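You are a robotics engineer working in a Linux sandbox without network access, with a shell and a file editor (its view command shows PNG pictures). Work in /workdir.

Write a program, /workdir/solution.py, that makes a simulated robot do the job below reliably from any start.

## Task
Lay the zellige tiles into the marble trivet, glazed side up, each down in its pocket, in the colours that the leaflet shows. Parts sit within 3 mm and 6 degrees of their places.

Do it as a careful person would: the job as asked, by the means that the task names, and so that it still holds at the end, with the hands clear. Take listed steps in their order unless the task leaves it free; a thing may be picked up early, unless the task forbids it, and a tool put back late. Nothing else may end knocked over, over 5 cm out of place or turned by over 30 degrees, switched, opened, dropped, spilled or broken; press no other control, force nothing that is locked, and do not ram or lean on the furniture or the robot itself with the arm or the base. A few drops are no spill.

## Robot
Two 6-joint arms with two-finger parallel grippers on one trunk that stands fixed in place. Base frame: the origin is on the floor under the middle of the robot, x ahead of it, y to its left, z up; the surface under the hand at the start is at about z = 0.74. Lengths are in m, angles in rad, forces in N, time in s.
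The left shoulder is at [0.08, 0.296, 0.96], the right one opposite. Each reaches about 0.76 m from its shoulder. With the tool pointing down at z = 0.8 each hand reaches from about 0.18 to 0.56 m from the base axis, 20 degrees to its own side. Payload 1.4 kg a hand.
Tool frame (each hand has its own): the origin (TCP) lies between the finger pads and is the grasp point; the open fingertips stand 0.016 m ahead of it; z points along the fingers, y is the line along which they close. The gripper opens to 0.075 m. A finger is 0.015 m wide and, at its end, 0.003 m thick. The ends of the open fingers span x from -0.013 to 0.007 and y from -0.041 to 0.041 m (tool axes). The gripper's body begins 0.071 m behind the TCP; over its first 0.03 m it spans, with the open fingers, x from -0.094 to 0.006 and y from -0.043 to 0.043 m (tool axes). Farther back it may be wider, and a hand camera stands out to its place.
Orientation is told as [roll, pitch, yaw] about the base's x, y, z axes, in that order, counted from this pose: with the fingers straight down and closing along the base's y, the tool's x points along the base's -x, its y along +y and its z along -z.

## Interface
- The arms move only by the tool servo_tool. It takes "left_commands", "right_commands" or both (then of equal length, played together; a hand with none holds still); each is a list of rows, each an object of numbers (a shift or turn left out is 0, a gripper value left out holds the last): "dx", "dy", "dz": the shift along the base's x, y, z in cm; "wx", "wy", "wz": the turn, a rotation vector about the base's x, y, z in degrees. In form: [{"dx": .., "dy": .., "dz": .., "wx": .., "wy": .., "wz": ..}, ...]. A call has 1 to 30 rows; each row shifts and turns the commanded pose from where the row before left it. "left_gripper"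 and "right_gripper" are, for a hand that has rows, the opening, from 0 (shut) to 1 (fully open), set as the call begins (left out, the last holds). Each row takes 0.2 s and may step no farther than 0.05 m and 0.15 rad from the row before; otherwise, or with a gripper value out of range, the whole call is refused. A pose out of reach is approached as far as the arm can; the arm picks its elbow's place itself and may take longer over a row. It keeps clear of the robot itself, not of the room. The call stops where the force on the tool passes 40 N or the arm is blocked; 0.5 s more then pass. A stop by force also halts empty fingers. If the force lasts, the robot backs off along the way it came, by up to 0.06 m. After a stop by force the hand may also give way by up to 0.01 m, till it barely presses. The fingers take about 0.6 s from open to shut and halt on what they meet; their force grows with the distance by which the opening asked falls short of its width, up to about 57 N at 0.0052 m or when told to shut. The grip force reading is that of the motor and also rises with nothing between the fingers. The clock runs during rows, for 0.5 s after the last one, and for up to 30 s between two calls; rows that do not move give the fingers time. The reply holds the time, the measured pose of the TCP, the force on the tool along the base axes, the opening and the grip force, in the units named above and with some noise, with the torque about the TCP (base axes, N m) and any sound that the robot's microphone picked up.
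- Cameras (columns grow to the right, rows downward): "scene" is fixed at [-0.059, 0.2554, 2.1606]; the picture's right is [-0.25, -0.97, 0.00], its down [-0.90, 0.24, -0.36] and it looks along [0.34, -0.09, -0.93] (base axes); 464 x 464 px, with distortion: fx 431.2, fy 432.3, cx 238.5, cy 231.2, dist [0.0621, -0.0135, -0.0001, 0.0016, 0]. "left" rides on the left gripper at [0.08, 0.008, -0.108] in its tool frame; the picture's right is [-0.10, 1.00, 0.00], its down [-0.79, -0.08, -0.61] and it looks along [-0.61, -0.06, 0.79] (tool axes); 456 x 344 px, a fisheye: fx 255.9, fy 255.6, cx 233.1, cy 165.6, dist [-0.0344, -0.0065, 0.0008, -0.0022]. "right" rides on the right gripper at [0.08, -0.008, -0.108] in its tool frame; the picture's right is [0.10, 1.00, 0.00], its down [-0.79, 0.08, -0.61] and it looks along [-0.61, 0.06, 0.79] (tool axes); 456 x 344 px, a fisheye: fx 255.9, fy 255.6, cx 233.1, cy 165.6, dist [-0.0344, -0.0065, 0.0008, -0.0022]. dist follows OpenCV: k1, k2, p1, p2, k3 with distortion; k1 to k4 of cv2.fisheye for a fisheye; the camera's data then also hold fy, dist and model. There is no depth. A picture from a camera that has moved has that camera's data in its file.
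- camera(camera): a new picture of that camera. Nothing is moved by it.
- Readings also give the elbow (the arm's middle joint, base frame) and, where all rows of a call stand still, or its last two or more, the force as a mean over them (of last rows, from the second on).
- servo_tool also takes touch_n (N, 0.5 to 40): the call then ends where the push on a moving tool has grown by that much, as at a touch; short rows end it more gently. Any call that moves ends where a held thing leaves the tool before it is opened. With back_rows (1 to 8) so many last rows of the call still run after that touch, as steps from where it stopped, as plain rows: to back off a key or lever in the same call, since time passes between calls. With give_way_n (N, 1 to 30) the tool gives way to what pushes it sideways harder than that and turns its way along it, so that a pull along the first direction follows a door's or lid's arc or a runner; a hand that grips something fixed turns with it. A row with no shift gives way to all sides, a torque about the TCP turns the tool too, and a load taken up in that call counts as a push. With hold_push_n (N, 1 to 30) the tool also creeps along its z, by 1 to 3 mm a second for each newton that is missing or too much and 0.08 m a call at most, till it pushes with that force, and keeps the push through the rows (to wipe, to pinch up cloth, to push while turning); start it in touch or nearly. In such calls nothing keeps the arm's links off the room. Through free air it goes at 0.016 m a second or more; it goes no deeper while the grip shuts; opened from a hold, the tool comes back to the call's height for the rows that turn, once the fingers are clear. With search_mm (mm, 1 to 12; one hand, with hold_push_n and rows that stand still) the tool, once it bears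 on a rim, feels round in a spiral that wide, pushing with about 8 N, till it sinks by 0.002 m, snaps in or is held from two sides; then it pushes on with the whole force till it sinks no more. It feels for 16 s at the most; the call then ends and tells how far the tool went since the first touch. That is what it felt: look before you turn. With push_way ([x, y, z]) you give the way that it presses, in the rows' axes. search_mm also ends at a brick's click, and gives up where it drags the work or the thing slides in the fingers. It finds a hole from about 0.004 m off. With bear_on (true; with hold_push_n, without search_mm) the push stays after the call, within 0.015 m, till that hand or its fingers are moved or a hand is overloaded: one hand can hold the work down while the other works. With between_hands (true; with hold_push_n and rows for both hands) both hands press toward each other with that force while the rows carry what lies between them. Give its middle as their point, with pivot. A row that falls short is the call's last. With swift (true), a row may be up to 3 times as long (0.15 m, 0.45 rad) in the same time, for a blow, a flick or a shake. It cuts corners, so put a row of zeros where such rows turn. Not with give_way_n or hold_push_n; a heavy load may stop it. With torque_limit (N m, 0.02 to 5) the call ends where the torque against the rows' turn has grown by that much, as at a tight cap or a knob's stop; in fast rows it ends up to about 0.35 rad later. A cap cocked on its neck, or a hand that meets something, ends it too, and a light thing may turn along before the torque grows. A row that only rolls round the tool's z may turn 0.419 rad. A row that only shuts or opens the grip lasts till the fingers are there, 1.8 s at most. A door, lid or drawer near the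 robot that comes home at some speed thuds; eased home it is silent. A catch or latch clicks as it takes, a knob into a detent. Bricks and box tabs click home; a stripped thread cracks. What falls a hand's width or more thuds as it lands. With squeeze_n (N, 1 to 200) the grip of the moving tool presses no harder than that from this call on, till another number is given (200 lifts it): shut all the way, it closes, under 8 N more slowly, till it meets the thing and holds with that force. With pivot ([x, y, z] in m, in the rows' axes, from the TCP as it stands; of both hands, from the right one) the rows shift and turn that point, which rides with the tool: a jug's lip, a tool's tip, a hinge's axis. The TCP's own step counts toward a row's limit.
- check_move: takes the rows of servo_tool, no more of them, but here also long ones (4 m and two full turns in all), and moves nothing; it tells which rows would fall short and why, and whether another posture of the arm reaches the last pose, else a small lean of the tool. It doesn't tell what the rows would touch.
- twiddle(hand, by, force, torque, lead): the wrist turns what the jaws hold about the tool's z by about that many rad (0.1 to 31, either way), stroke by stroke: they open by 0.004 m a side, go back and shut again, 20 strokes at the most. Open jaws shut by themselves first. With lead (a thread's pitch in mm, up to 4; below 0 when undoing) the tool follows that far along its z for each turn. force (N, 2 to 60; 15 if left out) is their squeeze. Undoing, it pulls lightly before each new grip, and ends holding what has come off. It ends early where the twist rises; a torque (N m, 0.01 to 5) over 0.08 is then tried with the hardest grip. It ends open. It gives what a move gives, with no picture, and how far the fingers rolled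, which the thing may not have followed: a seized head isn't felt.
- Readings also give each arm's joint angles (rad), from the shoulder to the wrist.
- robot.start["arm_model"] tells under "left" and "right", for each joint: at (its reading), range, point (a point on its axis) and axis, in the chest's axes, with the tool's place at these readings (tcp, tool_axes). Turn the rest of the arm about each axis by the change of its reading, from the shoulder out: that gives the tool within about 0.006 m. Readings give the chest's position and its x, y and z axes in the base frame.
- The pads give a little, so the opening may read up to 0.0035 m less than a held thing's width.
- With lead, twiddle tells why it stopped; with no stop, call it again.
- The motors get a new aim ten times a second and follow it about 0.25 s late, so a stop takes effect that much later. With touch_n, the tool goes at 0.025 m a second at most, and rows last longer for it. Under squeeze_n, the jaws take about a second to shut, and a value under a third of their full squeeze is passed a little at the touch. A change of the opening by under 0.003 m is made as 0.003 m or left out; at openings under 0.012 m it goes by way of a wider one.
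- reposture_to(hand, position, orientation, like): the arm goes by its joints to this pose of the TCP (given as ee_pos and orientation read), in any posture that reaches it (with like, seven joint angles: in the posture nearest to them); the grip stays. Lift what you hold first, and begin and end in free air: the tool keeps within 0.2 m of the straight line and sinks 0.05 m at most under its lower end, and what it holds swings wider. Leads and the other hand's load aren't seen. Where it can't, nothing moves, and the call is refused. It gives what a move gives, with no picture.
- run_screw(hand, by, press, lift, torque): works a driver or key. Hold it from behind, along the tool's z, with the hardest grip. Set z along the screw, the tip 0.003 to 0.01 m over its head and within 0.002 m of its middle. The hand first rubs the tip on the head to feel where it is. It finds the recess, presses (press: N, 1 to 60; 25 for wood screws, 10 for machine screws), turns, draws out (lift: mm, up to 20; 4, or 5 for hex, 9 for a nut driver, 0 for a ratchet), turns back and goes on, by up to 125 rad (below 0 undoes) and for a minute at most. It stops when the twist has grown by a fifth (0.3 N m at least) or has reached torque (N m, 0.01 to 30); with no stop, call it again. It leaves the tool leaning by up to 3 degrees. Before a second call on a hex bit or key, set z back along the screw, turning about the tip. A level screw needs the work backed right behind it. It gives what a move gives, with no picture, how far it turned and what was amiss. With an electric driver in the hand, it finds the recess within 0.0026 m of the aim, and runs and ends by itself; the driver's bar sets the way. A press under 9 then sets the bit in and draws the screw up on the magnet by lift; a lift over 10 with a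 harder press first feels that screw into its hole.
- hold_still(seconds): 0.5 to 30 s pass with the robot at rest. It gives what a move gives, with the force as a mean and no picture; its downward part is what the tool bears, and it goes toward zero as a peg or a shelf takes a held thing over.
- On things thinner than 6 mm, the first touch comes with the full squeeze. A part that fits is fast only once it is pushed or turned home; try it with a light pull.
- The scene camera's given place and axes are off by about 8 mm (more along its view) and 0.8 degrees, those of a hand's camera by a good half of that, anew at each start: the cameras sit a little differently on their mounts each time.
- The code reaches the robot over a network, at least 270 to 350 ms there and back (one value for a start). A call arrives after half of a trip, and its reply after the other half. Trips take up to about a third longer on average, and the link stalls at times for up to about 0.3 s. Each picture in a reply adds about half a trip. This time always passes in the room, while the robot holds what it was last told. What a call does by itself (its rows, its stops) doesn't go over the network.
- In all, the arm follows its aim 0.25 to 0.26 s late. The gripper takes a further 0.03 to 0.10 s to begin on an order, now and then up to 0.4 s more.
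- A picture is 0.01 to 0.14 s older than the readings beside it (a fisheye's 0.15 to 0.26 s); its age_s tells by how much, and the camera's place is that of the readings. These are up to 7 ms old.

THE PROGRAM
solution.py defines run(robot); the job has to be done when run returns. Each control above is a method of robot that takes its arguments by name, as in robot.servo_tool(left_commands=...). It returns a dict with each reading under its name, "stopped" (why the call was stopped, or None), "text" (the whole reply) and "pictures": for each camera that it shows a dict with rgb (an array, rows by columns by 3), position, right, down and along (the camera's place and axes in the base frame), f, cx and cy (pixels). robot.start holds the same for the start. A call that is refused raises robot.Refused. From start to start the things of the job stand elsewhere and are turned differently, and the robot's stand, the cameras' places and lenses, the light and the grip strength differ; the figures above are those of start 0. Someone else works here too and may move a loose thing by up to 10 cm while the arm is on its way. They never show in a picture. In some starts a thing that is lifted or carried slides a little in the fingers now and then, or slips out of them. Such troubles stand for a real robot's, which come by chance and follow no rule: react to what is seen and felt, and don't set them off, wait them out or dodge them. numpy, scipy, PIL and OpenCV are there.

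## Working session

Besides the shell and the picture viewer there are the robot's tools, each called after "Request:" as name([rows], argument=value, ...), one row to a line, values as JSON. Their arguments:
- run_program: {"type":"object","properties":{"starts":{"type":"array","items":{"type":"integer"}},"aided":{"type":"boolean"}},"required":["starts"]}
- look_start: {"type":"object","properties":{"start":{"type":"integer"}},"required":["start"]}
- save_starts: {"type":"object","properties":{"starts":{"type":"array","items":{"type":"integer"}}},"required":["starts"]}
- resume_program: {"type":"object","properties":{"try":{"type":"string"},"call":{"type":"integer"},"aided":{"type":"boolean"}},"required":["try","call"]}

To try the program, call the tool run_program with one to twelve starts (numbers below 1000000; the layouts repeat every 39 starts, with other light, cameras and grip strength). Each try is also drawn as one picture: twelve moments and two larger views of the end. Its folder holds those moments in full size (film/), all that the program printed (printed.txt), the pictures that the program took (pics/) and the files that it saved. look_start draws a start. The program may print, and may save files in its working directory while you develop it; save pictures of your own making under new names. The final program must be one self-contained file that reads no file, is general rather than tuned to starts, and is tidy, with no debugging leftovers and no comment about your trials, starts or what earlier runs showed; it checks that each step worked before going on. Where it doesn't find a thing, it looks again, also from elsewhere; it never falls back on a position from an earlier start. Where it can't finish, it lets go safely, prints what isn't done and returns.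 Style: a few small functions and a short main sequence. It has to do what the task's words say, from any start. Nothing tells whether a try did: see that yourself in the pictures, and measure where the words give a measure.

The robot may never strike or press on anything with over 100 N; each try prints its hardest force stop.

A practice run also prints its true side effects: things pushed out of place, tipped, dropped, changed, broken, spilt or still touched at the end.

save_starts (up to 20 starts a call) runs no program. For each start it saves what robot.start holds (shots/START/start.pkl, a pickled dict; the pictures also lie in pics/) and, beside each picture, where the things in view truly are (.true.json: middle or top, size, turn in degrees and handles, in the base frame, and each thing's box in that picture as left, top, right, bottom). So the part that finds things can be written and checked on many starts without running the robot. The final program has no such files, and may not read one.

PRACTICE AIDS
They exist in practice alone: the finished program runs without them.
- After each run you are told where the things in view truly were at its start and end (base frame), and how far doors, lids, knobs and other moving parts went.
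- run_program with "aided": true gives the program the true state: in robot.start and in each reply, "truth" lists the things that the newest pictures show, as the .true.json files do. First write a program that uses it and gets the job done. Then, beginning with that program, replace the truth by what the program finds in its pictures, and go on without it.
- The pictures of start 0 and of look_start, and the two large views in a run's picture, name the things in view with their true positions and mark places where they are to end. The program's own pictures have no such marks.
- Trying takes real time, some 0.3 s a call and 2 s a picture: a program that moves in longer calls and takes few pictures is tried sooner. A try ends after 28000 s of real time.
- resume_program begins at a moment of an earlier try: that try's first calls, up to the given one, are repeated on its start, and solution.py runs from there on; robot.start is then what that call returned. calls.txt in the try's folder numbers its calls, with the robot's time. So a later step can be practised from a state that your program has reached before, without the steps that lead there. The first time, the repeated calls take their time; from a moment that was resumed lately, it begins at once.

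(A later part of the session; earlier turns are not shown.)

Request:
run_program(starts=[40,41,43,44,47,51,52,57])

```text
start 40: the program ran to its end; ended at 2089 s after 921 calls; force stops 0; side effects: none; picture: runs/033_start40/film.png
truly, at the start (base frame, m): marble trivet middle [0.56, 0.08, 0.75], turned -78.0 degrees; large star tile middle [0.515, 0.45, 0.756], turned -93.0 degrees; petal tile middle [0.404, 0.51, 0.754], turned -57.0 degrees; diamond tile middle [0.313, 0.426, 0.748], turned -68.0 degrees; petal tile middle [0.583, 0.55, 0.756], turned -90.0 degrees; diamond tile middle [0.583, -0.29, 0.756], turned -87.0 degrees; petal tile middle [0.503, 0.348, 0.756], turned -61.0 degrees; diamond tile middle [0.515, -0.19, 0.756], turned -87.0 degrees; petal tile middle [0.583, 0.35, 0.756], turned -93.0 degrees; diamond tile middle [0.515, 0.55, 0.756], turned -87.0 degrees; petal tile middle [0.515, -0.29, 0.756], turned -93.0 degrees; diamond tile middle [0.515, -0.39, 0.756], turned -90.0 degrees; petal tile middle [0.583, -0.19, 0.756], turned -90.0 degrees; diamond tile middle [0.329, 0.332, 0.748], turned -94.0 degrees; petal tile middle [0.447, -0.242, 0.756], turned -90.0 degrees; diamond tile middle [0.583, 0.45, 0.756], turned -87.0 degrees
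truly, at the end (base frame, m): marble trivet middle [0.52, 0.08, 0.75], turned -78.0 degrees; large star tile middle [0.52, 0.08, 0.761], turned -123.0 degrees; petal tile middle [0.483, 0.134, 0.761], turned 124.0 degrees; diamond tile middle [0.499, 0.177, 0.761], turned -77.0 degrees; petal tile middle [0.583, 0.068, 0.761], turned 169.0 degrees; diamond tile middle [0.465, -0.002, 0.761], turned 57.0 degrees; petal tile middle [0.556, 0.027, 0.761], turned -55.0 degrees; diamond tile middle [0.54, -0.015, 0.761], turned -78.0 degrees; petal tile middle [0.457, 0.092, 0.761], turned 170.0 degrees; diamond tile middle [0.574, 0.164, 0.761], turned -123.0 degrees; petal tile middle [0.573, 0.117, 0.761], turned -146.0 degrees; diamond tile middle [0.424, 0.06, 0.761], turned 12.0 degrees; petal tile middle [0.508, 0.018, 0.761], turned -102.0 degrees; diamond tile middle [0.603, 0.025, 0.761], turned -33.0 degrees; petal tile middle [0.468, 0.045, 0.761], turned -146.0 degrees; diamond tile middle [0.617, 0.1, 0.761], turned -168.0 degrees
Looking again: the black diamond at 135 degrees does not go down into its pocket
Not laid: nothing

start 41: the program ran to its end; ended at 2037 s after 960 calls; force stops 0; side effects: none; picture: runs/033_start41/film.png
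truly, at the start (base frame, m): marble trivet middle [0.51, 0.03, 0.75], turned -78.0 degrees; large star tile middle [0.274, 0.407, 0.748], turned 2.0 degrees; petal tile middle [0.397, 0.5, 0.756], turned -93.0 degrees; diamond tile middle [0.397, 0.4, 0.756], turned -90.0 degrees; petal tile middle [0.533, 0.5, 0.756], turned -90.0 degrees; diamond tile middle [0.533, -0.34, 0.756], turned -87.0 degrees; petal tile middle [0.37, 0.311, 0.756], turned -133.0 degrees; diamond tile middle [0.465, -0.24, 0.756], turned -87.0 degrees; petal tile middle [0.505, 0.313, 0.756], turned -17.0 degrees; diamond tile middle [0.465, 0.5, 0.756], turned -87.0 degrees; petal tile middle [0.465, -0.34, 0.756], turned -93.0 degrees; diamond tile middle [0.465, -0.44, 0.756], turned -90.0 degrees; petal tile middle [0.533, -0.24, 0.756], turned -90.0 degrees; diamond tile middle [0.463, 0.382, 0.756], turned -40.0 degrees; petal tile middle [0.312, -0.237, 0.748], turned -107.0 degrees; diamond tile middle [0.533, 0.4, 0.756], turned -87.0 degrees
truly, at the end (base frame, m): marble trivet middle [0.51, 0.03, 0.75], turned -78.0 degrees; large star tile middle [0.51, 0.03, 0.761], turned -167.0 degrees; petal tile middle [0.474, 0.083, 0.761], turned 125.0 degrees; diamond tile middle [0.607, 0.05, 0.761], turned -168.0 degrees; petal tile middle [0.573, 0.019, 0.761], turned 170.0 degrees; diamond tile middle [0.456, -0.053, 0.761], turned -124.0 degrees; petal tile middle [0.546, -0.024, 0.761], turned 125.0 degrees; diamond tile middle [0.531, -0.068, 0.761], turned -79.0 degrees; petal tile middle [0.522, 0.092, 0.761], turned -100.0 degrees; diamond tile middle [0.565, 0.114, 0.761], turned -123.0 degrees; petal tile middle [0.457, -0.007, 0.761], turned 34.0 degrees; diamond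 tile middle [0.413, 0.009, 0.761], turned 12.0 degrees; petal tile middle [0.447, 0.041, 0.761], turned 170.0 degrees; diamond tile middle [0.427, 0.084, 0.761], turned -33.0 degrees; petal tile middle [0.564, 0.066, 0.761], turned -145.0 degrees; diamond tile middle [0.49, 0.125, 0.761], turned -78.0 degrees
 the arm can't take that pose from this posture; short by 0.006 m and 0.0 rad)
Looking again: servo_tool was refused: row 1 steps farther than a row can; nothing moved
Looking again: servo_tool was refused: row 1 steps farther than a row can; nothing moved
Looking again: servo_tool was refused: row 1 steps farther than a row can; nothing moved
Looking again: servo_tool was refused: row 1 steps farther than a row can; nothing moved
Looking again: servo_tool was refused: row 1 steps farther than a row can; nothing moved
Looking again: servo_tool was refused: row 1 steps farther than a row can; nothing moved
Looking again: servo_tool was refused: row 1 steps farther than a row can; nothing moved
Looking again: servo_tool was refused: row 1 steps farther than a row can; nothing moved
Looking again: servo_tool was refused: row 1 steps farther than a row can; nothing moved
Looking again: servo_tool was refused: row 1 steps farther than a row can; nothing moved
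Looking again: servo_tool was refused: row 1 steps farther than a row can; nothing moved
Looking again: servo_tool was refused: row 1 steps farther than a row can; nothing moved
Looking again: servo_tool was refused: row 1 steps farther than a row can; nothing moved
Looking again: servo_tool was refused: row 1 steps farther than a row can; nothing moved
Looking again: servo_tool was refused: row 1 steps farther than a row can; nothing moved
Looking again: servo_tool was refused: row 1 steps farther than a row can; nothing moved
Looking again: servo_tool was refused: row 1 steps farther than a row can; nothing moved
Looking again: servo_tool was refused: row 1 steps farther than a row can; nothing moved
Looking again: servo_tool was refused: row 1 steps farther than a row can; nothing moved
Looking again: servo_tool was refused: row 1 steps farther than a row can; nothing moved
Looking again: servo_tool was refused: row 1 steps farther than a row can; nothing moved
Looking again: servo_tool was refused: row 1 steps farther than a row can; nothing moved
Looking again: servo_tool was refused: row 1 steps farther than a row can; nothing moved
Looking again: servo_tool was refused: row 1 steps farther than a row can; nothing moved
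Looking again: servo_tool was refused: row 1 steps farther than a row can; nothing moved
Looking again: servo_tool was refused: row 1 steps farther than a row can; nothing moved
Looking again: servo_tool was refused: row 1 steps farther than a row can; nothing moved
Not laid: nothing

start 43: the program ran to its end; ended at 1002 s after 453 calls; force stops 1, the hardest at 40 N; side effects: none; picture: runs/033_start43/film.png
truly, at the start (base frame, m): marble trivet middle [0.56, 0.03, 0.75], turned -78.0 degrees; large star tile middle [0.515, 0.4, 0.756], turned -93.0 degrees; petal tile middle [0.403, 0.52, 0.754], turned 19.0 degrees; diamond tile middle [0.447, 0.4, 0.756], turned -90.0 degrees; petal tile middle [0.583, 0.5, 0.756], turned -90.0 degrees; diamond tile middle [0.583, -0.34, 0.756], turned -87.0 degrees; petal tile middle [0.494, 0.315, 0.756], turned -77.0 degrees; diamond tile middle [0.515, -0.24, 0.756], turned -87.0 degrees; petal tile middle [0.583, 0.3, 0.756], turned -93.0 degrees; diamond tile middle [0.515, 0.5, 0.756], turned -87.0 degrees; petal tile middle [0.515, -0.34, 0.756], turned -93.0 degrees; diamond tile middle [0.515, -0.44, 0.756], turned -90.0 degrees; petal tile middle [0.583, -0.24, 0.756], turned -90.0 degrees; diamond tile middle [0.36, 0.354, 0.748], turned 115.0 degrees; petal tile middle [0.368, -0.26, 0.748], turned 63.0 degrees; diamond tile middle [0.583, 0.4, 0.756], turned -87.0 degrees
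truly, at the end (base frame, m): marble trivet middle [0.517, 0.028, 0.75], turned -79.0 degrees; large star tile middle [0.516, 0.028, 0.761], turned -123.0 degrees; petal tile middle [0.481, 0.082, 0.761], turned -55.0 degrees; diamond tile middle [0.447, 0.4, 0.756], turned -90.0 degrees; petal tile middle [0.583, 0.5, 0.756], turned -90.0 degrees; diamond tile middle [0.583, -0.34, 0.756], turned -87.0 degrees; petal tile middle [0.553, -0.026, 0.761], turned -56.0 degrees; diamond tile middle [0.515, -0.24, 0.756], turned -87.0 degrees; petal tile middle [0.583, 0.3, 0.756], turned -93.0 degrees; diamond tile middle [0.515, 0.5, 0.756], turned -87.0 degrees; petal tile middle [0.463, -0.008, 0.761], turned 34.0 degrees; diamond tile middle [0.515, -0.44, 0.756], turned -90.0 degrees; petal tile middle [0.505, -0.035, 0.761], turned -102.0 degrees; diamond tile middle [0.36, 0.354, 0.748], turned 115.0 degrees; petal tile middle [0.571, 0.064, 0.761], turned 34.0 degrees; diamond tile middle [0.583, 0.4, 0.756], turned -87.0 degrees
sed: row 2 steps farther than a row can; nothing moved
Looking again: servo_tool was refused: row 2 steps farther than a row can; nothing moved
Looking again: servo_tool was refused: row 2 steps farther than a row can; nothing moved
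Looking again: servo_tool was refused: row 2 steps farther than a row can; nothing moved
Looking again: servo_tool was refused: row 2 steps farther than a row can; nothing moved
Looking again: servo_tool was refused: row 2 steps farther than a row can; nothing moved
Looking again: servo_tool was refused: row 2 steps farther than a row can; nothing moved
Looking again: servo_tool was refused: row 2 steps farther than a row can; nothing moved
Looking again: servo_tool was refused: row 2 steps farther than a row can; nothing moved
Looking again: servo_tool was refused: row 2 steps farther than a row can; nothing moved
Looking again: servo_tool was refused: row 2 steps farther than a row can; nothing moved
Looking again: servo_tool was refused: row 2 steps farther than a row can; nothing moved
Looking again: servo_tool was refused: row 2 steps farther than a row can; nothing moved
Looking again: servo_tool was refused: row 2 steps farther than a row can; nothing moved
Looking again: servo_tool was refused: row 2 steps farther than a row can; nothing moved
Looking again: servo_tool was refused: row 2 steps farther than a row can; nothing moved
Looking again: servo_tool was refused: row 2 steps farther than a row can; nothing moved
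Looking again: servo_tool was refused: row 2 steps farther than a row can; nothing moved
Looking again: servo_tool was refused: row 2 steps farther than a row can; nothing moved
Looking again: servo_tool was refused: row 2 steps farther than a row can; nothing moved
Looking again: servo_tool was refused: row 2 steps farther than a row can; nothing moved
Looking again: servo_tool was refused: row 2 steps farther than a row can; nothing moved
Looking again: servo_tool was refused: row 2 steps farther than a row can; nothing moved
Looking again: servo_tool was refused: row 2 steps farther than a row can; nothing moved
Not laid: green petal at 67.5 degrees, green petal at 247.5 degrees, green petal at 337.5 degrees, yellow diamond at 0 degrees, yellow diamond at 90 degrees, yellow diamond at 180 degrees, yellow diamond at 270 degrees, black diamond at 45 degrees, black diamond at 135 degrees, black diamond at 225 degrees, black diamond at 315 degrees, red small star at 0 degrees, red small star at 180 degrees

start 44: the program ran to its end; ended at 2336 s after 997 calls; force stops 0; side effects: none; picture: runs/033_start44/film.png
truly, at the start (base frame, m): marble trivet middle [0.51, 0.03, 0.75], turned -78.0 degrees; large star tile middle [0.368, 0.393, 0.756], turned 52.0 degrees; petal tile middle [0.397, 0.5, 0.756], turned -93.0 degrees; diamond tile middle [0.393, 0.297, 0.756], turned 46.0 degrees; petal tile middle [0.533, 0.5, 0.756], turned -90.0 degrees; diamond tile middle [0.533, -0.34, 0.756], turned -87.0 degrees; petal tile middle [0.258, 0.307, 0.748], turned 143.0 degrees; diamond tile middle [0.465, -0.24, 0.756], turned -87.0 degrees; petal tile middle [0.533, 0.3, 0.756], turned -93.0 degrees; diamond tile middle [0.465, 0.5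, 0.756], turned -87.0 degrees; petal tile middle [0.465, -0.34, 0.756], turned -93.0 degrees; diamond tile middle [0.465, -0.44, 0.756], turned -90.0 degrees; petal tile middle [0.533, -0.24, 0.756], turned -90.0 degrees; diamond tile middle [0.45, 0.383, 0.756], turned -84.0 degrees; petal tile middle [0.308, -0.352, 0.748], turned -176.0 degrees; diamond tile middle [0.533, 0.4, 0.756], turned -87.0 degrees
truly, at the end (base frame, m): marble trivet middle [0.51, 0.03, 0.75], turned -78.0 degrees; large star tile middle [0.51, 0.03, 0.76], turned 12.0 degrees; petal tile middle [0.474, 0.083, 0.761], turned 124.0 degrees; diamond tile middle [0.608, 0.051, 0.761], turned 11.0 degrees; petal tile middle [0.573, 0.018, 0.761], turned 169.0 degrees; diamond tile middle [0.456, -0.053, 0.761], turned -124.0 degrees; petal tile middle [0.547, -0.024, 0.761], turned 124.0 degrees; diamond tile middle [0.53, -0.067, 0.761], turned -78.0 degrees; petal tile middle [0.521, 0.093, 0.761], turned -101.0 degrees; diamond tile middle [0.563, 0.113, 0.761], turned -123.0 degrees; petal tile middle [0.563, 0.066, 0.761], turned 34.0 degrees; diamond tile middle [0.414, 0.01, 0.761], turned 12.0 degrees; petal tile middle [0.498, -0.033, 0.761], turned -102.0 degrees; diamond tile middle [0.426, 0.084, 0.761], turned 147.0 degrees; petal tile middle [0.458, -0.007, 0.761], turned -146.0 degrees; diamond tile middle [0.489, 0.127, 0.761], turned -79.0 degrees
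Looking again: the left hand did not get where it was sent
Looking again: a tile lay upside down
Looking again: the blue petal is not where it seemed to be
Looking again: right hand out of reach, approached as far as the arm can: row 1 (row 1: the arm would meet the robot's body; short by 0.004 m and 0.0 rad)
Not laid: nothing

start 47: the program ran to its end; ended at 1265 s after 529 calls; force stops 0; side effects: none; picture: runs/033_start47/film.png
truly, at the start (base frame, m): marble trivet middle [0.51, -0.02, 0.75], turned -78.0 degrees; large star tile middle [0.443, 0.348, 0.756], turned -9.0 degrees; petal tile middle [0.397, 0.45, 0.756], turned -93.0 degrees; diamond tile middle [0.224, 0.296, 0.748], turned 141.0 degrees; petal tile middle [0.533, 0.45, 0.756], turned -90.0 degrees; diamond tile middle [0.533, -0.39, 0.756], turned -87.0 degrees; petal tile middle [0.341, 0.282, 0.753], turned 34.0 degrees; diamond tile middle [0.465, -0.29, 0.756], turned -87.0 degrees; petal tile middle [0.533, 0.25, 0.756], turned -93.0 degrees; diamond tile middle [0.465, 0.45, 0.756], turned -87.0 degrees; petal tile middle [0.451, -0.391, 0.756], turned -101.0 degrees; diamond tile middle [0.465, -0.49, 0.756], turned -90.0 degrees; petal tile middle [0.533, -0.29, 0.756], turned -90.0 degrees; diamond tile middle [0.465, 0.25, 0.756], turned -90.0 degrees; petal tile middle [0.316, -0.298, 0.748], turned -17.0 degrees; diamond tile middle [0.533, 0.35, 0.756], turned -87.0 degrees
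truly, at the end (base frame, m): marble trivet middle [0.467, -0.02, 0.75], turned -77.0 degrees; large star tile middle [0.467, -0.02, 0.761], turned -77.0 degrees; petal tile middle [0.415, -0.058, 0.761], turned 35.0 degrees; diamond tile middle [0.224, 0.296, 0.748], turned 141.0 degrees; petal tile middle [0.404, -0.009, 0.761], turned 171.0 degrees; diamond tile middle [0.533, -0.39, 0.756], turned -87.0 degrees; petal tile middle [0.43, 0.032, 0.761], turned -54.0 degrees; diamond tile middle [0.489, -0.116, 0.761], turned -78.0 degrees; petal tile middle [0.477, 0.043, 0.761], turned -98.0 degrees; diamond tile middle [0.465, 0.45, 0.756], turned -87.0 degrees; petal tile middle [0.519, 0.018, 0.761], turned 35.0 degrees; diamond tile middle [0.37, -0.042, 0.761], turned 13.0 degrees; petal tile middle [0.456, -0.082, 0.761], turned -100.0 degrees; diamond tile middle [0.465, 0.25, 0.756], turned -90.0 degrees; petal tile middle [0.505, -0.073, 0.761], turned -55.0 degrees; diamond tile middle [0.445, 0.076, 0.761], turned -76.0 degrees
of reach, approached as far as the arm can: row 1 (row 1: the arm would meet the robot's body; short by 0.011 m and 0.0 rad)
Looking again: left hand out of reach, approached as far as the arm can: row 1 (row 1: the arm would meet the robot's body; short by 0.012 m and 0.0 rad)
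Looking again: left hand out of reach, approached as far as the arm can: row 1 (row 1: the arm would meet the robot's body; short by 0.011 m and 0.0 rad)
Looking again: left hand out of reach, approached as far as the arm can: row 1 (row 1: the arm would meet the robot's body; short by 0.012 m and 0.0 rad)
Looking again: left hand out of reach, approached as far as the arm can: row 1 (row 1: the arm would meet the robot's body; short by 0.012 m and 0.0 rad)
Looking again: left hand out of reach, approached as far as the arm can: row 1 (row 1: the arm would meet the robot's body; short by 0.011 m and 0.0 rad)
Looking again: left hand out of reach, approached as far as the arm can: row 1 (row 1: the arm would meet the robot's body; short by 0.011 m and 0.0 rad)
Looking again: left hand out of reach, approached as far as the arm can: row 1 (row 1: the arm would meet the robot's body; short by 0.011 m and 0.0 rad)
Looking again: left hand out of reach, approached as far as the arm can: row 1 (row 1: the arm would meet the robot's body; short by 0.011 m and 0.0 rad)
Looking again: left hand out of reach, approached as far as the arm can: row 1 (row 1: the arm would meet the robot's body; short by 0.011 m and 0.0 rad)
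Looking again: left hand out of reach, approached as far as the arm can: row 1 (row 1: the arm would meet the robot's body; short by 0.011 m and 0.0 rad)
Looking again: left hand out of reach, approached as far as the arm can: row 1 (row 1: the arm would meet the robot's body; short by 0.011 m and 0.0 rad)
Looking again: left hand out of reach, approached as far as the arm can: row 1 (row 1: the arm would meet the robot's body; short by 0.011 m and 0.0 rad)
Looking again: left hand out of reach, approached as far as the arm can: row 1 (row 1: the arm would meet the robot's body; short by 0.012 m and 0.0 rad)
Looking again: left hand out of reach, approached as far as the arm can: row 1 (row 1: the arm would meet the robot's body; short by 0.011 m and 0.0 rad)
Not laid: yellow diamond at 270 degrees, black diamond at 45 degrees, black diamond at 135 degrees, black diamond at 225 degrees, black diamond at 315 degrees, red small star at 0 degrees, red small star at 180 degrees

start 51: the program ran to its end; ended at 1803 s after 761 calls; force stops 0; side effects: none; picture: runs/033_start51/film.png
truly, at the start (base frame, m): marble trivet middle [0.56, 0.13, 0.75], turned -78.0 degrees; large star tile middle [0.515, 0.5, 0.756], turned -93.0 degrees; petal tile middle [0.435, 0.566, 0.756], turned -159.0 degrees; diamond tile middle [0.322, 0.418, 0.748], turned 54.0 degrees; petal tile middle [0.578, 0.588, 0.756], turned -100.0 degrees; diamond tile middle [0.583, -0.24, 0.756], turned -87.0 degrees; petal tile middle [0.447, 0.4, 0.756], turned -87.0 degrees; diamond tile middle [0.515, -0.14, 0.756], turned -87.0 degrees; petal tile middle [0.583, 0.4, 0.756], turned -93.0 degrees; diamond tile middle [0.515, 0.6, 0.756], turned -87.0 degrees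; petal tile middle [0.515, -0.24, 0.756], turned -93.0 degrees; diamond tile middle [0.475, -0.359, 0.756], turned 61.0 degrees; petal tile middle [0.583, -0.14, 0.756], turned -90.0 degrees; diamond tile middle [0.515, 0.4, 0.756], turned -90.0 degrees; petal tile middle [0.358, -0.147, 0.748], turned -121.0 degrees; diamond tile middle [0.583, 0.5, 0.756], turned -87.0 degrees
truly, at the end (base frame, m): marble trivet middle [0.56, 0.13, 0.75], turned -78.0 degrees; large star tile middle [0.56, 0.129, 0.761], turned -123.0 degrees; petal tile middle [0.614, 0.166, 0.761], turned -145.0 degrees; diamond tile middle [0.54, 0.226, 0.761], turned -79.0 degrees; petal tile middle [0.623, 0.119, 0.761], turned 170.0 degrees; diamond tile middle [0.507, 0.047, 0.761], turned -123.0 degrees; petal tile middle [0.524, 0.183, 0.761], turned 124.0 degrees; diamond tile middle [0.581, 0.033, 0.761], turned -78.0 degrees; petal tile middle [0.497, 0.141, 0.761], turned 169.0 degrees; diamond tile middle [0.615, 0.214, 0.761], turned -123.0 degrees; petal tile middle [0.508, 0.094, 0.761], turned -145.0 degrees; diamond tile middle [0.463, 0.11, 0.761], turned -167.0 degrees; petal tile middle [0.549, 0.068, 0.761], turned -100.0 degrees; diamond tile middle [0.478, 0.183, 0.761], turned 147.0 degrees; petal tile middle [0.597, 0.077, 0.761], turned -56.0 degrees; diamond tile middle [0.658, 0.15, 0.761], turned -168.0 degrees
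Looking again: stopped in row 4 (left hand): the held thing left the tool; the commanded pose is now the measured one
Not laid: nothing

start 52: the program ran to its end; ended at 2511 s after 1070 calls; force stops 0; side effects: none; picture: runs/033_start52/film.png
truly, at the start (base frame, m): marble trivet middle [0.51, 0.03, 0.75], turned -78.0 degrees; large star tile middle [0.255, 0.384, 0.748], turned 145.0 degrees; petal tile middle [0.359, 0.499, 0.755], turned 141.0 degrees; diamond tile middle [0.397, 0.4, 0.756], turned -90.0 degrees; petal tile middle [0.533, 0.5, 0.756], turned -90.0 degrees; diamond tile middle [0.533, -0.34, 0.756], turned -87.0 degrees; petal tile middle [0.397, 0.3, 0.756], turned -87.0 degrees; diamond tile middle [0.47, -0.22, 0.756], turned 26.0 degrees; petal tile middle [0.533, 0.3, 0.756], turned -93.0 degrees; diamond tile middle [0.465, 0.5, 0.756], turned -87.0 degrees; petal tile middle [0.459, -0.363, 0.756], turned 90.0 degrees; diamond tile middle [0.465, -0.44, 0.756], turned -90.0 degrees; petal tile middle [0.533, -0.24, 0.756], turned -90.0 degrees; diamond tile middle [0.463, 0.408, 0.756], turned 167.0 degrees; petal tile middle [0.304, -0.335, 0.748], turned 1.0 degrees; diamond tile middle [0.533, 0.4, 0.756], turned -87.0 degrees
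truly, at the end (base frame, m): marble trivet middle [0.51, 0.03, 0.75], turned -78.0 degrees; large star tile middle [0.511, 0.03, 0.761], turned 57.0 degrees; petal tile middle [0.473, 0.083, 0.761], turned 124.0 degrees; diamond tile middle [0.607, 0.05, 0.761], turned -168.0 degrees; petal tile middle [0.574, 0.018, 0.761], turned 170.0 degrees; diamond tile middle [0.456, -0.053, 0.76], turned -122.0 degrees; petal tile middle [0.547, -0.023, 0.761], turned -55.0 degrees; diamond tile middle [0.53, -0.066, 0.761], turned 102.0 degrees; petal tile middle [0.522, 0.093, 0.761], turned -100.0 degrees; diamond tile middle [0.565, 0.114, 0.761], turned -123.0 degrees; petal tile middle [0.564, 0.067, 0.761], turned -146.0 degrees; diamond tile middle [0.413, 0.01, 0.761], turned 12.0 degrees; petal tile middle [0.448, 0.041, 0.761], turned 170.0 degrees; diamond tile middle [0.427, 0.084, 0.761], turned 147.0 degrees; petal tile middle [0.458, -0.006, 0.761], turned 35.0 degrees; diamond tile middle [0.49, 0.126, 0.761], turned -78.0 degrees
Looking again: stopped in row 1 (right hand): the held thing left the tool; the commanded pose is now the measured one
Looking again: the green petal is not felt where it was
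Looking again: the green petal is not felt where it was
Looking again: the green petal is not felt where it was
Looking again: stopped in row 5 (right hand): the arm was blocked; the commanded pose is now the measured one
Looking again: the black diamond at 135 degrees does not lie in its pocket
Not laid: nothing

start 57: the program ran to its end; ended at 1858 s after 807 calls; force stops 0; side effects: none; picture: runs/033_start57/film.png
truly, at the start (base frame, m): marble trivet middle [0.56, -0.02, 0.75], turned -78.0 degrees; large star tile middle [0.515, 0.35, 0.756], turned -93.0 degrees; petal tile middle [0.445, 0.42, 0.756], turned -153.0 degrees; diamond tile middle [0.357, 0.354, 0.748], turned 163.0 degrees; petal tile middle [0.583, 0.45, 0.756], turned -90.0 degrees; diamond tile middle [0.583, -0.39, 0.756], turned -87.0 degrees; petal tile middle [0.447, 0.25, 0.756], turned -87.0 degrees; diamond tile middle [0.515, -0.29, 0.756], turned -87.0 degrees; petal tile middle [0.583, 0.25, 0.756], turned -93.0 degrees; diamond tile middle [0.524, 0.427, 0.756], turned -75.0 degrees; petal tile middle [0.515, -0.39, 0.756], turned -93.0 degrees; diamond tile middle [0.515, -0.49, 0.756], turned -90.0 degrees; petal tile middle [0.583, -0.29, 0.756], turned -90.0 degrees; diamond tile middle [0.515, 0.25, 0.756], turned -90.0 degrees; petal tile middle [0.342, -0.328, 0.748], turned -130.0 degrees; diamond tile middle [0.583, 0.35, 0.756], turned -87.0 degrees
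truly, at the end (base frame, m): marble trivet middle [0.516, -0.02, 0.75], turned -79.0 degrees; large star tile middle [0.517, -0.021, 0.761], turned -169.0 degrees; petal tile middle [0.552, -0.074, 0.761], turned 124.0 degrees; diamond tile middle [0.496, 0.077, 0.761], turned 101.0 degrees; petal tile middle [0.454, -0.008, 0.761], turned 168.0 degrees; diamond tile middle [0.598, -0.076, 0.761], turned -34.0 degrees; petal tile middle [0.481, 0.033, 0.761], turned -56.0 degrees; diamond tile middle [0.536, -0.119, 0.761], turned -79.0 degrees; petal tile middle [0.529, 0.042, 0.761], turned -101.0 degrees; diamond tile middle [0.434, 0.035, 0.761], turned -34.0 degrees; petal tile middle [0.462, -0.056, 0.761], turned 34.0 degrees; diamond tile middle [0.614, -0.001, 0.761], turned 11.0 degrees; petal tile middle [0.579, -0.032, 0.761], turned 169.0 degrees; diamond tile middle [0.571, 0.062, 0.761], turned -124.0 degrees; petal tile middle [0.57, 0.015, 0.761], turned -146.0 degrees; diamond tile middle [0.419, -0.039, 0.761], turned -169.0 degrees
Looking again: the blue petal is not felt where it was
Looking again: the green petal is not seen where it was
Not laid: nothing
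```

```bash
cd /workdir; for s in 41 43 47; do echo "=== $s"; grep -v '^       \|^    trivet' runs/033_start$s/trace.txt | grep -B4 TROUBLE | cut -c1-230 | head -42; done
```

```text
=== 41
    locate v26 0.53 [-0.6 -0.9 -0.   0.   0.  -0.5] 
   lined 1 el2.61 [-0.5 -0.3  1.4  0.1]
   width 48.7 held [-1.4  0.   1.4]
    -> red large star at 0 degrees [511.7  36.7 769.5] y-77 t0
!! TROUBLE stopped in row 4 (left hand): the held thing left the tool; the commanded pose is now the measured one call 74
--
  study v112 green petal 0.69 [504.1 320.4 763.6] y164 t0 
  study v113 green petal 0.86 [ 537.7 -233.   764.5] y90 t0 
  study v114 green petal 0.90 [ 527.  -474.5  766.5] y105 t0 
t=820 call 348 left lean 10 w30 green petal [504.1 320.4 763.6] y-16 t0
!! TROUBLE the green petal is not felt where it was call 352
--
   lined 3 el1.50 [ 0.2 -0.9  3.8 -0.3] [-1.6 -0.8  1.4  0. ] [ 0.  -0.8 -0.4  0. ]
    see v265 0.73 [-0.1  0.1 -0.1 -0.  -0.2  0. ] 
   insert True [-1.3 -0.7  1.5  0.   0.1  0.1] sunk True give -0.8 raised 0.0 bite 7.5 F [-2.  -0.2  9.8] w35.9
    offset_in v266 0.84 [-0.5 -0.2  0.  -0.   0.  -1.1] 
!! TROUBLE right hand out of reach, approached as far as the arm can: row 9 (row 9: the arm can't take that pose from this posture; short by 0.006 m and 0.0 rad) call 876
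!! TROUBLE servo_tool was refused: row 1 steps farther than a row can; nothing moved call 879
!! TROUBLE servo_tool was refused: row 1 steps farther than a row can; nothing moved call 882
!! TROUBLE servo_tool was refused: row 1 steps farther than a row can; nothing moved call 885
!! TROUBLE servo_tool was refused: row 1 steps farther than a row can; nothing moved call 888
!! TROUBLE servo_tool was refused: row 1 steps farther than a row can; nothing moved call 891
!! TROUBLE servo_tool was refused: row 1 steps farther than a row can; nothing moved call 894
!! TROUBLE servo_tool was refused: row 1 steps farther than a row can; nothing moved call 897
!! TROUBLE servo_tool was refused: row 1 steps farther than a row can; nothing moved call 900
!! TROUBLE servo_tool was refused: row 1 steps farther than a row can; nothing moved call 903
!! TROUBLE servo_tool was refused: row 1 steps farther than a row can; nothing moved call 906
!! TROUBLE servo_tool was refused: row 1 steps farther than a row can; nothing moved call 909
!! TROUBLE servo_tool was refused: row 1 steps farther than a row can; nothing moved call 912
!! TROUBLE servo_tool was refused: row 1 steps farther than a row can; nothing moved call 915
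!! TROUBLE servo_tool was refused: row 1 steps farther than a row can; nothing moved call 918
!! TROUBLE servo_tool was refused: row 1 steps farther than a row can; nothing moved call 921
!! TROUBLE servo_tool was refused: row 1 steps farther than a row can; nothing moved call 924
!! TROUBLE servo_tool was refused: row 1 steps farther than a row can; nothing moved call 927
!! TROUBLE servo_tool was refused: row 1 steps farther than a row can; nothing moved call 930
!! TROUBLE servo_tool was refused: row 1 steps farther than a row can; nothing moved call 933
!! TROUBLE servo_tool was refused: row 1 steps farther than a row can; nothing moved call 936
!! TROUBLE servo_tool was refused: row 1 steps farther than a row can; nothing moved call 939
!! TROUBLE servo_tool was refused: row 1 steps farther than a row can; nothing moved call 942
!! TROUBLE servo_tool was refused: row 1 steps farther than a row can; nothing moved call 945
!! TROUBLE servo_tool was refused: row 1 steps farther than a row can; nothing moved call 948
!! TROUBLE servo_tool was refused: row 1 steps farther than a row can; nothing moved call 951
=== 43
!! TROUBLE the right hand does not see the trivet well call 33
--
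    locate v84 0.80 [ 0.2 -0.6  0.  -0.  -0.   0.6] 
   lined 2 el1.47 [3.6 0.2 5.8 1.3] [ 0.1  1.   0.2 -0.3]
   width 29.2 held [-0.9  0.   0.6]
    -> blue petal at 202.5 degrees [549.3 -48.4 769.5] y-59 t0
!! TROUBLE stopped in row 6 (left hand): the held thing left the tool; the commanded pose is now the measured one call 269
--
t=895 call 359 right lean 20 w30 green petal [ 561.  -468.8  763.4] y-95 t0
   felt -1.6 F 8.8
    locate v114 0.81 [ 5.1 -3.2  0.   0.   0.  -0.5] 
    locate v115 0.74 [ 5.1 -7.1 -0.  -0.  -0.  -3.3] 
!! TROUBLE servo_tool was refused: row 1 steps farther than a row can; nothing moved call 370
   lined 2 el0.64 [-2.4  2.4  6.6  0.5] [-7.   5.4 -3.8  3.3]
!! TROUBLE stopped in row 6 (right hand): the force on the tool passed its limit at 40 N (the readings are from after the stop); the commanded pose is now the measured one call 372
!! TROUBLE servo_tool was refused: row 2 steps farther than a row can; nothing moved call 375
!! TROUBLE servo_tool was refused: row 2 steps farther than a row can; nothing moved call 378
!! TROUBLE servo_tool was refused: row 2 steps farther than a row can; nothing moved call 381
!! TROUBLE servo_tool was refused: row 2 steps farther than a row can; nothing moved call 384
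!! TROUBLE servo_tool was refused: row 2 steps farther than a row can; nothing moved call 387
!! TROUBLE servo_tool was refused: row 2 steps farther than a row can; nothing moved call 390
!! TROUBLE servo_tool was refused: row 2 steps farther than a row can; nothing moved call 393
!! TROUBLE servo_tool was refused: row 2 steps farther than a row can; nothing moved call 396
!! TROUBLE servo_tool was refused: row 2 steps farther than a row can; nothing moved call 399
!! TROUBLE servo_tool was refused: row 2 steps farther than a row can; nothing moved call 402
!! TROUBLE servo_tool was refused: row 2 steps farther than a row can; nothing moved call 405
!! TROUBLE servo_tool was refused: row 2 steps farther than a row can; nothing moved call 408
!! TROUBLE servo_tool was refused: row 2 steps farther than a row can; nothing moved call 411
!! TROUBLE servo_tool was refused: row 2 steps farther than a row can; nothing moved call 414
!! TROUBLE servo_tool was refused: row 2 steps farther than a row can; nothing moved call 417
!! TROUBLE servo_tool was refused: row 2 steps farther than a row can; nothing moved call 420
!! TROUBLE servo_tool was refused: row 2 steps farther than a row can; nothing moved call 423
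!! TROUBLE servo_tool was refused: row 2 steps farther than a row can; nothing moved call 426
!! TROUBLE servo_tool was refused: row 2 steps farther than a row can; nothing moved call 429
!! TROUBLE servo_tool was refused: row 2 steps farther than a row can; nothing moved call 432
!! TROUBLE servo_tool was refused: row 2 steps farther than a row can; nothing moved call 435
!! TROUBLE servo_tool was refused: row 2 steps farther than a row can; nothing moved call 438
!! TROUBLE servo_tool was refused: row 2 steps farther than a row can; nothing moved call 441
!! TROUBLE servo_tool was refused: row 2 steps farther than a row can; nothing moved call 444
!! TROUBLE servo_tool was refused: row 2 steps farther than a row can; nothing moved call 447
!! TROUBLE servo_tool was refused: row 2 steps farther than a row can; nothing moved call 450
!! TROUBLE servo_tool was refused: row 2 steps farther than a row can; nothing moved call 453
=== 47
  study v70 green petal 0.82 [538.8 241.3 765.3] y84 t0 
  study v71 green petal 0.86 [ 527.5 -298.3  765.3] y89 t0 
  study v72 green petal 0.91 [ 518.1 -522.8  766. ] y107 t0 
t=611 call 238 left lean 10 w30 green petal [538.8 241.3 765.3] y84 t0
!! TROUBLE the green petal is not felt where it was call 243
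--
   lined 2 el1.28 [-1.5  2.1  3.7  0.1] [-0.4  0.3  0.4 -0.1]
    see v134 0.91 [ 0.   0.1  0.1 -0.4  0.2  0. ] 
   insert True [ 0.1  0.1 -0.5 -0.6  0.3 -0.2] sunk True give 1.7 raised 0.0 bite 7.4 F [-4.5 -1.1  8.5] w27.6
    offset_in v135 0.86 [-0.1 -0.6  0.   0.  -0.   1.7] 
!! TROUBLE the yellow diamond cannot be moved call 465
survey: loose 7 laid 12 trivet [466.1 -26.7 760. ] y102 t0 call 496 v136
  study v148 yellow diamond 0.82 [227.5 289.4 760.7] y140 t0 
t=1229 call 500 left lean 0 w29 yellow diamond [227.5 289.4 760.7] y-40 t0
!! TROUBLE left hand out of reach, approached as far as the arm can: row 12 (row 12: the arm would meet the robot's body; short by 0.004 m and 0.087 rad) call 501
!! TROUBLE left hand out of reach, approached as far as the arm can: row 1 (row 1: the arm would meet the robot's body; short by 0.012 m and 0.0 rad) call 502
!! TROUBLE left hand out of reach, approached as far as the arm can: row 1 (row 1: the arm would meet the robot's body; short by 0.012 m and 0.0 rad) call 503
!! TROUBLE left hand out of reach, approached as far as the arm can: row 1 (row 1: the arm would meet the robot's body; short by 0.012 m and 0.0 rad) call 504
!! TROUBLE left hand out of reach, approached as far as the arm can: row 1 (row 1: the arm would meet the robot's body; short by 0.011 m and 0.0 rad) call 505
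!! TROUBLE left hand out of reach, approached as far as the arm can: row 1 (row 1: the arm would meet the robot's body; short by 0.011 m and 0.0 rad) call 506
!! TROUBLE left hand out of reach, approached as far as the arm can: row 1 (row 1: the arm would meet the robot's body; short by 0.011 m and 0.0 rad) call 507
!! TROUBLE left hand out of reach, approached as far as the arm can: row 1 (row 1: the arm would meet the robot's body; short by 0.011 m and 0.0 rad) call 508
!! TROUBLE left hand out of reach, approached as far as the arm can: row 1 (row 1: the arm would meet the robot's body; short by 0.011 m and 0.0 rad) call 509
!! TROUBLE left hand out of reach, approached as far as the arm can: row 1 (row 1: the arm would meet the robot's body; short by 0.011 m and 0.0 rad) call 510
!! TROUBLE left hand out of reach, approached as far as the arm can: row 1 (row 1: the arm would meet the robot's body; short by 0.011 m and 0.0 rad) call 511
!! TROUBLE left hand out of reach, approached as far as the arm can: row 1 (row 1: the arm would meet the robot's body; short by 0.011 m and 0.0 rad) call 512
!! TROUBLE left hand out of reach, approached as far as the arm can: row 1 (row 1: the arm would meet the robot's body; short by 0.012 m and 0.0 rad) call 513
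!! TROUBLE left hand out of reach, approached as far as the arm can: row 1 (row 1: the arm would meet the robot's body; short by 0.011 m and 0.0 rad) call 514
!! TROUBLE left hand out of reach, approached as far as the arm can: row 1 (row 1: the arm would meet the robot's body; short by 0.012 m and 0.0 rad) call 515
!! TROUBLE left hand out of reach, approached as far as the arm can: row 1 (row 1: the arm would meet the robot's body; short by 0.011 m and 0.0 rad) call 516
!! TROUBLE left hand out of reach, approached as far as the arm can: row 1 (row 1: the arm would meet the robot's body; short by 0.012 m and 0.0 rad) call 517
!! TROUBLE left hand out of reach, approached as far as the arm can: row 1 (row 1: the arm would meet the robot's body; short by 0.012 m and 0.0 rad) call 518
!! TROUBLE left hand out of reach, approached as far as the arm can: row 1 (row 1: the arm would meet the robot's body; short by 0.011 m and 0.0 rad) call 519
!! TROUBLE left hand out of reach, approached as far as the arm can: row 1 (row 1: the arm would meet the robot's body; short by 0.011 m and 0.0 rad) call 520
!! TROUBLE left hand out of reach, approached as far as the arm can: row 1 (row 1: the arm would meet the robot's body; short by 0.011 m and 0.0 rad) call 521
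!! TROUBLE left hand out of reach, approached as far as the arm can: row 1 (row 1: the arm would meet the robot's body; short by 0.011 m and 0.0 rad) call 522
!! TROUBLE left hand out of reach, approached as far as the arm can: row 1 (row 1: the arm would meet the robot's body; short by 0.011 m and 0.0 rad) call 523
!! TROUBLE left hand out of reach, approached as far as the arm can: row 1 (row 1: the arm would meet the robot's body; short by 0.011 m and 0.0 rad) call 524
!! TROUBLE left hand out of reach, approached as far as the arm can: row 1 (row 1: the arm would meet the robot's body; short by 0.011 m and 0.0 rad) call 525
!! TROUBLE left hand out of reach, approached as far as the arm can: row 1 (row 1: the arm would meet the robot's body; short by 0.011 m and 0.0 rad) call 526
!! TROUBLE left hand out of reach, approached as far as the arm can: row 1 (row 1: the arm would meet the robot's body; short by 0.012 m and 0.0 rad) call 527
!! TROUBLE left hand out of reach, approached as far as the arm can: row 1 (row 1: the arm would meet the robot's body; short by 0.011 m and 0.0 rad) call 528
```

```bash
cd /workdir && for s in 40 44 51 52 57; do echo "=== $s"; grep -v '^       \|^    trivet\|^    see\|lined' runs/033_start$s/trace.txt | grep -B6 -A1 TROUBLE | cut -c1-170; done
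```

```text
=== 40
   insert False [-1.1  0.9  9.5 -0.6  1.4 -0.2] sunk False give -0.7 raised -2.0 bite 3.3 F [-0.7  0.3  9.6] w29.4
   insert False [ 0.3  1.   6.6 -0.1 -0.2  0.1] sunk False give -0.7 raised -1.7 bite 3.3 F [-1.4 -0.8  7.2] w29.4
   insert False [-2.   0.4  6.1 -0.2  0.3  0.2] sunk False give -0.7 raised -1.0 bite 3.9 F [-0.6  0.2  6.8] w29.4
   insert False [-0.3  0.6  7.4 -0.2  0.4  0.2] sunk False give -0.7 raised -1.3 bite 3.2 F [-2.9 -1.9  8.2] w29.0
   insert False [-0.4  0.   6.8 -0.1  0.2 -0.1] sunk False give -0.7 raised -1.1 bite 3.1 F [-4.2 -2.6  8.9] w29.0
   insert False [-1.2  0.6  6.4 -0.2  0.3  0.1] sunk False give -0.7 raised -0.7 bite 3.3 F [-2.4 -2.  10.6] w29.0
!! TROUBLE the black diamond at 135 degrees does not go down into its pocket call 659
    -> table [310.    0.4 757. ] y90 t0
=== 44
    locate v67 0.67 [ 1.1  0.8  0.  -0.  -0.  -1.5] 
   width 28.8 held [1.7 0.  0.4]
    -> blue petal at 202.5 degrees [552.4 -21.4 769.5] y-55 t0
   insert False [ 0.3  0.9  8.6 -1.  -0.7 -0.5] sunk False give 0.5 raised -1.3 bite 1.9 F [-4.4  3.6  7. ] w28.8
   insert False [-1.5  2.6  2.6 -0.4 -0.1 -0.1] sunk False give 0.5 raised 0.6 bite 1.1 F [ 2.3  0.1 10. ] w28.8
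   insert False [ 0.1  1.2  7.1 -1.2 -0.7 -0.1] sunk False give 0.5 raised 0.5 bite 3.5 F [-1.8  2.9  9.6] w28.8
!! TROUBLE the left hand did not get where it was sent call 255
    -> table [310.   31.3 757. ] y-45 t0
--
t=728 call 297 right lean 38 w30 bare overturned petal [418.8  23.9 778.1] y63 t0
   felt -1.3 F 8.2
    locate v93 0.57 [4.3 7.3 0.  0.  0.  0.8] 
    locate v94 0.64 [-0.4  0.2 -0.  -0.   0.   0.3] 
   width 29.3 held [-0.4  0.  -0.3]
   turned over bare overturned petal [282.1 381.  937.9] y0 t0 [ 312.9 -352.6  882.3] y-121 t72
!! TROUBLE a tile lay upside down call 315
survey: loose 16 laid 3 trivet [514.   31.3 760. ] y102 t0 call 346 v95
  study v107 blue petal 0.16 [297.8  27.8 758.7] y135 t0 
!! TROUBLE the blue petal is not where it seemed to be call 349
survey: loose 16 laid 3 trivet [515.1  31.6 760. ] y102 t0 call 379 v108
  study v120 blue petal 0.88 [224.7  68.7 755.4] y140 t0 
  study v121 blue petal 0.87 [ 300.  -375.9  757.9] y65 t0 
t=974 call 388 right lean 10 w30 blue petal [224.7  68.7 755.4] y140 t0
!! TROUBLE right hand out of reach, approached as far as the arm can: row 1 (row 1: the arm would meet the robot's body; short by 0.004 m and 0.0 rad) call 391
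survey: loose 16 laid 3 trivet [515.   31.3 760. ] y102 t0 call 424 v122
=== 51
t=203 call 66 left lean 20 w50 red large star [500.2 507.7 766.1] y-3 t0
   felt -1.9 F 9.0
    locate v26 0.72 [-1.4  0.8 -0.   0.  -0.   0.1] 
    locate v27 0.73 [ 0.7  0.5  0.   0.  -0.   0.1] 
   width 48.4 held [0.2 0.  0.2]
    -> red large star at 0 degrees [549.6 134.4 769.5] y-32 t0
!! TROUBLE stopped in row 4 (left hand): the held thing left the tool; the commanded pose is now the measured one call 79
survey: loose 19 laid 0 trivet [550.5 135.2 760. ] y103 t0 call 108 v28
=== 52
   felt 0.9 F 8.5
    locate v88 0.80 [-9.2 -1.3 -0.   0.  -0.  -1.4] 
    locate v89 0.72 [ 1.1 -1.8  0.  -0.   0.   1.3] 
    locate v90 0.78 [ 0.  -0.4  0.  -0.   0.  -0.5] 
   width 29.1 held [ 0.1  0.  -1.7]
    -> green petal at 157.5 degrees [500.8 -36.4 769.5] y79 t0
!! TROUBLE stopped in row 1 (right hand): the held thing left the tool; the commanded pose is now the measured one call 278
survey: loose 14 laid 5 trivet [512.6  25.9 760. ] y101 t0 call 309 v91
--
    locate v117 0.85 [-0.4  0.1 -0.  -0.  -0.   1.4] 
   width 29.1 held [-0.1  0.  -0.1]
    -> green petal at 337.5 degrees [525.2  88.7 769.5] y79 t0
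   insert True [ 0.4 -0.4 -0.7 -0.5 -0.  -0. ] sunk True give 1.4 raised 0.0 bite 8.5 F [-2.3  2.2  6.9] w29.1
    offset_in v124 0.92 [-0.1 -0.8 -0.  -0.  -0.   0.3] 
t=900 call 382 right lean 10 w30 green petal [ 542.1 -454.2  767.7] y87 t0
!! TROUBLE the green petal is not felt where it was call 388
survey: loose 12 laid 7 trivet [510.4  26.9 760. ] y101 t0 call 421 v125
  study v137 green petal 0.74 [541.1 497.6 765.9] y87 t0 
  study v138 green petal 0.85 [ 543.  -452.6  767.7] y88 t0 
t=1028 call 427 right lean 10 w30 green petal [ 543.  -452.6  767.7] y-92 t0
!! TROUBLE the green petal is not felt where it was call 431
survey: loose 12 laid 7 trivet [512.9  26.6 760. ] y101 t0 call 464 v139
--
    locate v154 0.76 [ 0.1 -0.2 -0.  -0.   0.  -0.3] 
   width 29.1 held [ 1.4  0.  -0.5]
    -> green petal at 247.5 degrees [575.7  14.4 769.5] y-11 t0
   insert True [-0.4 -0.1 -0.8 -0.1 -0.8 -0.5] sunk False give 1.4 raised 0.0 bite 5.0 F [-4.   1.3  7.6] w29.1
    offset_in v158 0.82 [-1.3  0.2 -0.   0.   0.   0.4] 
t=1202 call 494 right lean 10 w30 green petal [ 543.5 -452.4  767.5] y88 t0
!! TROUBLE the green petal is not felt where it was call 501
!! TROUBLE stopped in row 5 (right hand): the arm was blocked; the commanded pose is now the measured one call 503
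survey: loose 11 laid 8 trivet [511.5  27.3 760. ] y101 t0 call 536 v159
--
    locate v245 0.94 [-9.3  1.5 -0.  -0.   0.  -0.6] 
    locate v246 0.90 [ 0.6  0.3 -0.  -0.  -0.   0.1] 
   width 27.9 held [-1.   0.  -0.2]
    -> black diamond at 135 degrees [456.4 -54.9 769.5] y56 t0
   insert True [ 0.6 -1.1 -1.4 -0.1  0.4 -0.1] sunk True give -1.8 raised 0.0 bite -3.2 F [-1.2 -0.1  8.6] w27.9
    offset_in v255 0.61 [0.  3.1 0.  0.  0.  2.4] 
!! TROUBLE the black diamond at 135 degrees does not lie in its pocket call 804
survey: loose 5 laid 14 trivet [512.   26.6 760. ] y101 t0 call 835 v256
=== 57
    locate v52 0.79 [-0.1  1.6  0.  -0.   0.   0.5] 
   width 29.1 held [ 0.6  0.  -0.9]
    -> blue petal at 22.5 degrees [481.9  28.9 769.5] y-57 t0
   insert True [-0.1  0.4 -0.5 -0.  -0.   0. ] sunk True give 0.6 raised 0.0 bite 7.9 F [-0.2  0.8  8. ] w29.1
    offset_in v56 0.85 [ 0.   1.  -0.   0.   0.   1.1] 
t=433 call 176 right lean 31 w30 blue petal [ 337.5 -331.1  757.9] y50 t0
!! TROUBLE the blue petal is not felt where it was call 182
survey: loose 16 laid 3 trivet [518.3 -26.  760. ] y100 t0 call 214 v57
--
   insert True [0.2 0.5 5.6 0.1 0.2 0. ] sunk False give 0.7 raised 0.0 bite 11.1 F [ 0.2 -0.1  3.9] w29.3
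    offset_in v97 0.86 [-0.6  0.1  0.   0.  -0.   0.7] 
t=764 call 316 left lean 20 w44 green petal [586.7 244.2 765.3] y-95 t0
   felt 0.2 F 9.4
    locate v98 0.79 [-10.3 -11.8   0.   -0.   -0.    3.7] 
    locate v99 0.85 [-0.4 -3.  -0.1  0.  -0.   3.3] 
!! TROUBLE the green petal is not seen where it was call 326
survey: loose 13 laid 6 trivet [518.1 -26.2 760. ] y100 t0 call 357 v100
```

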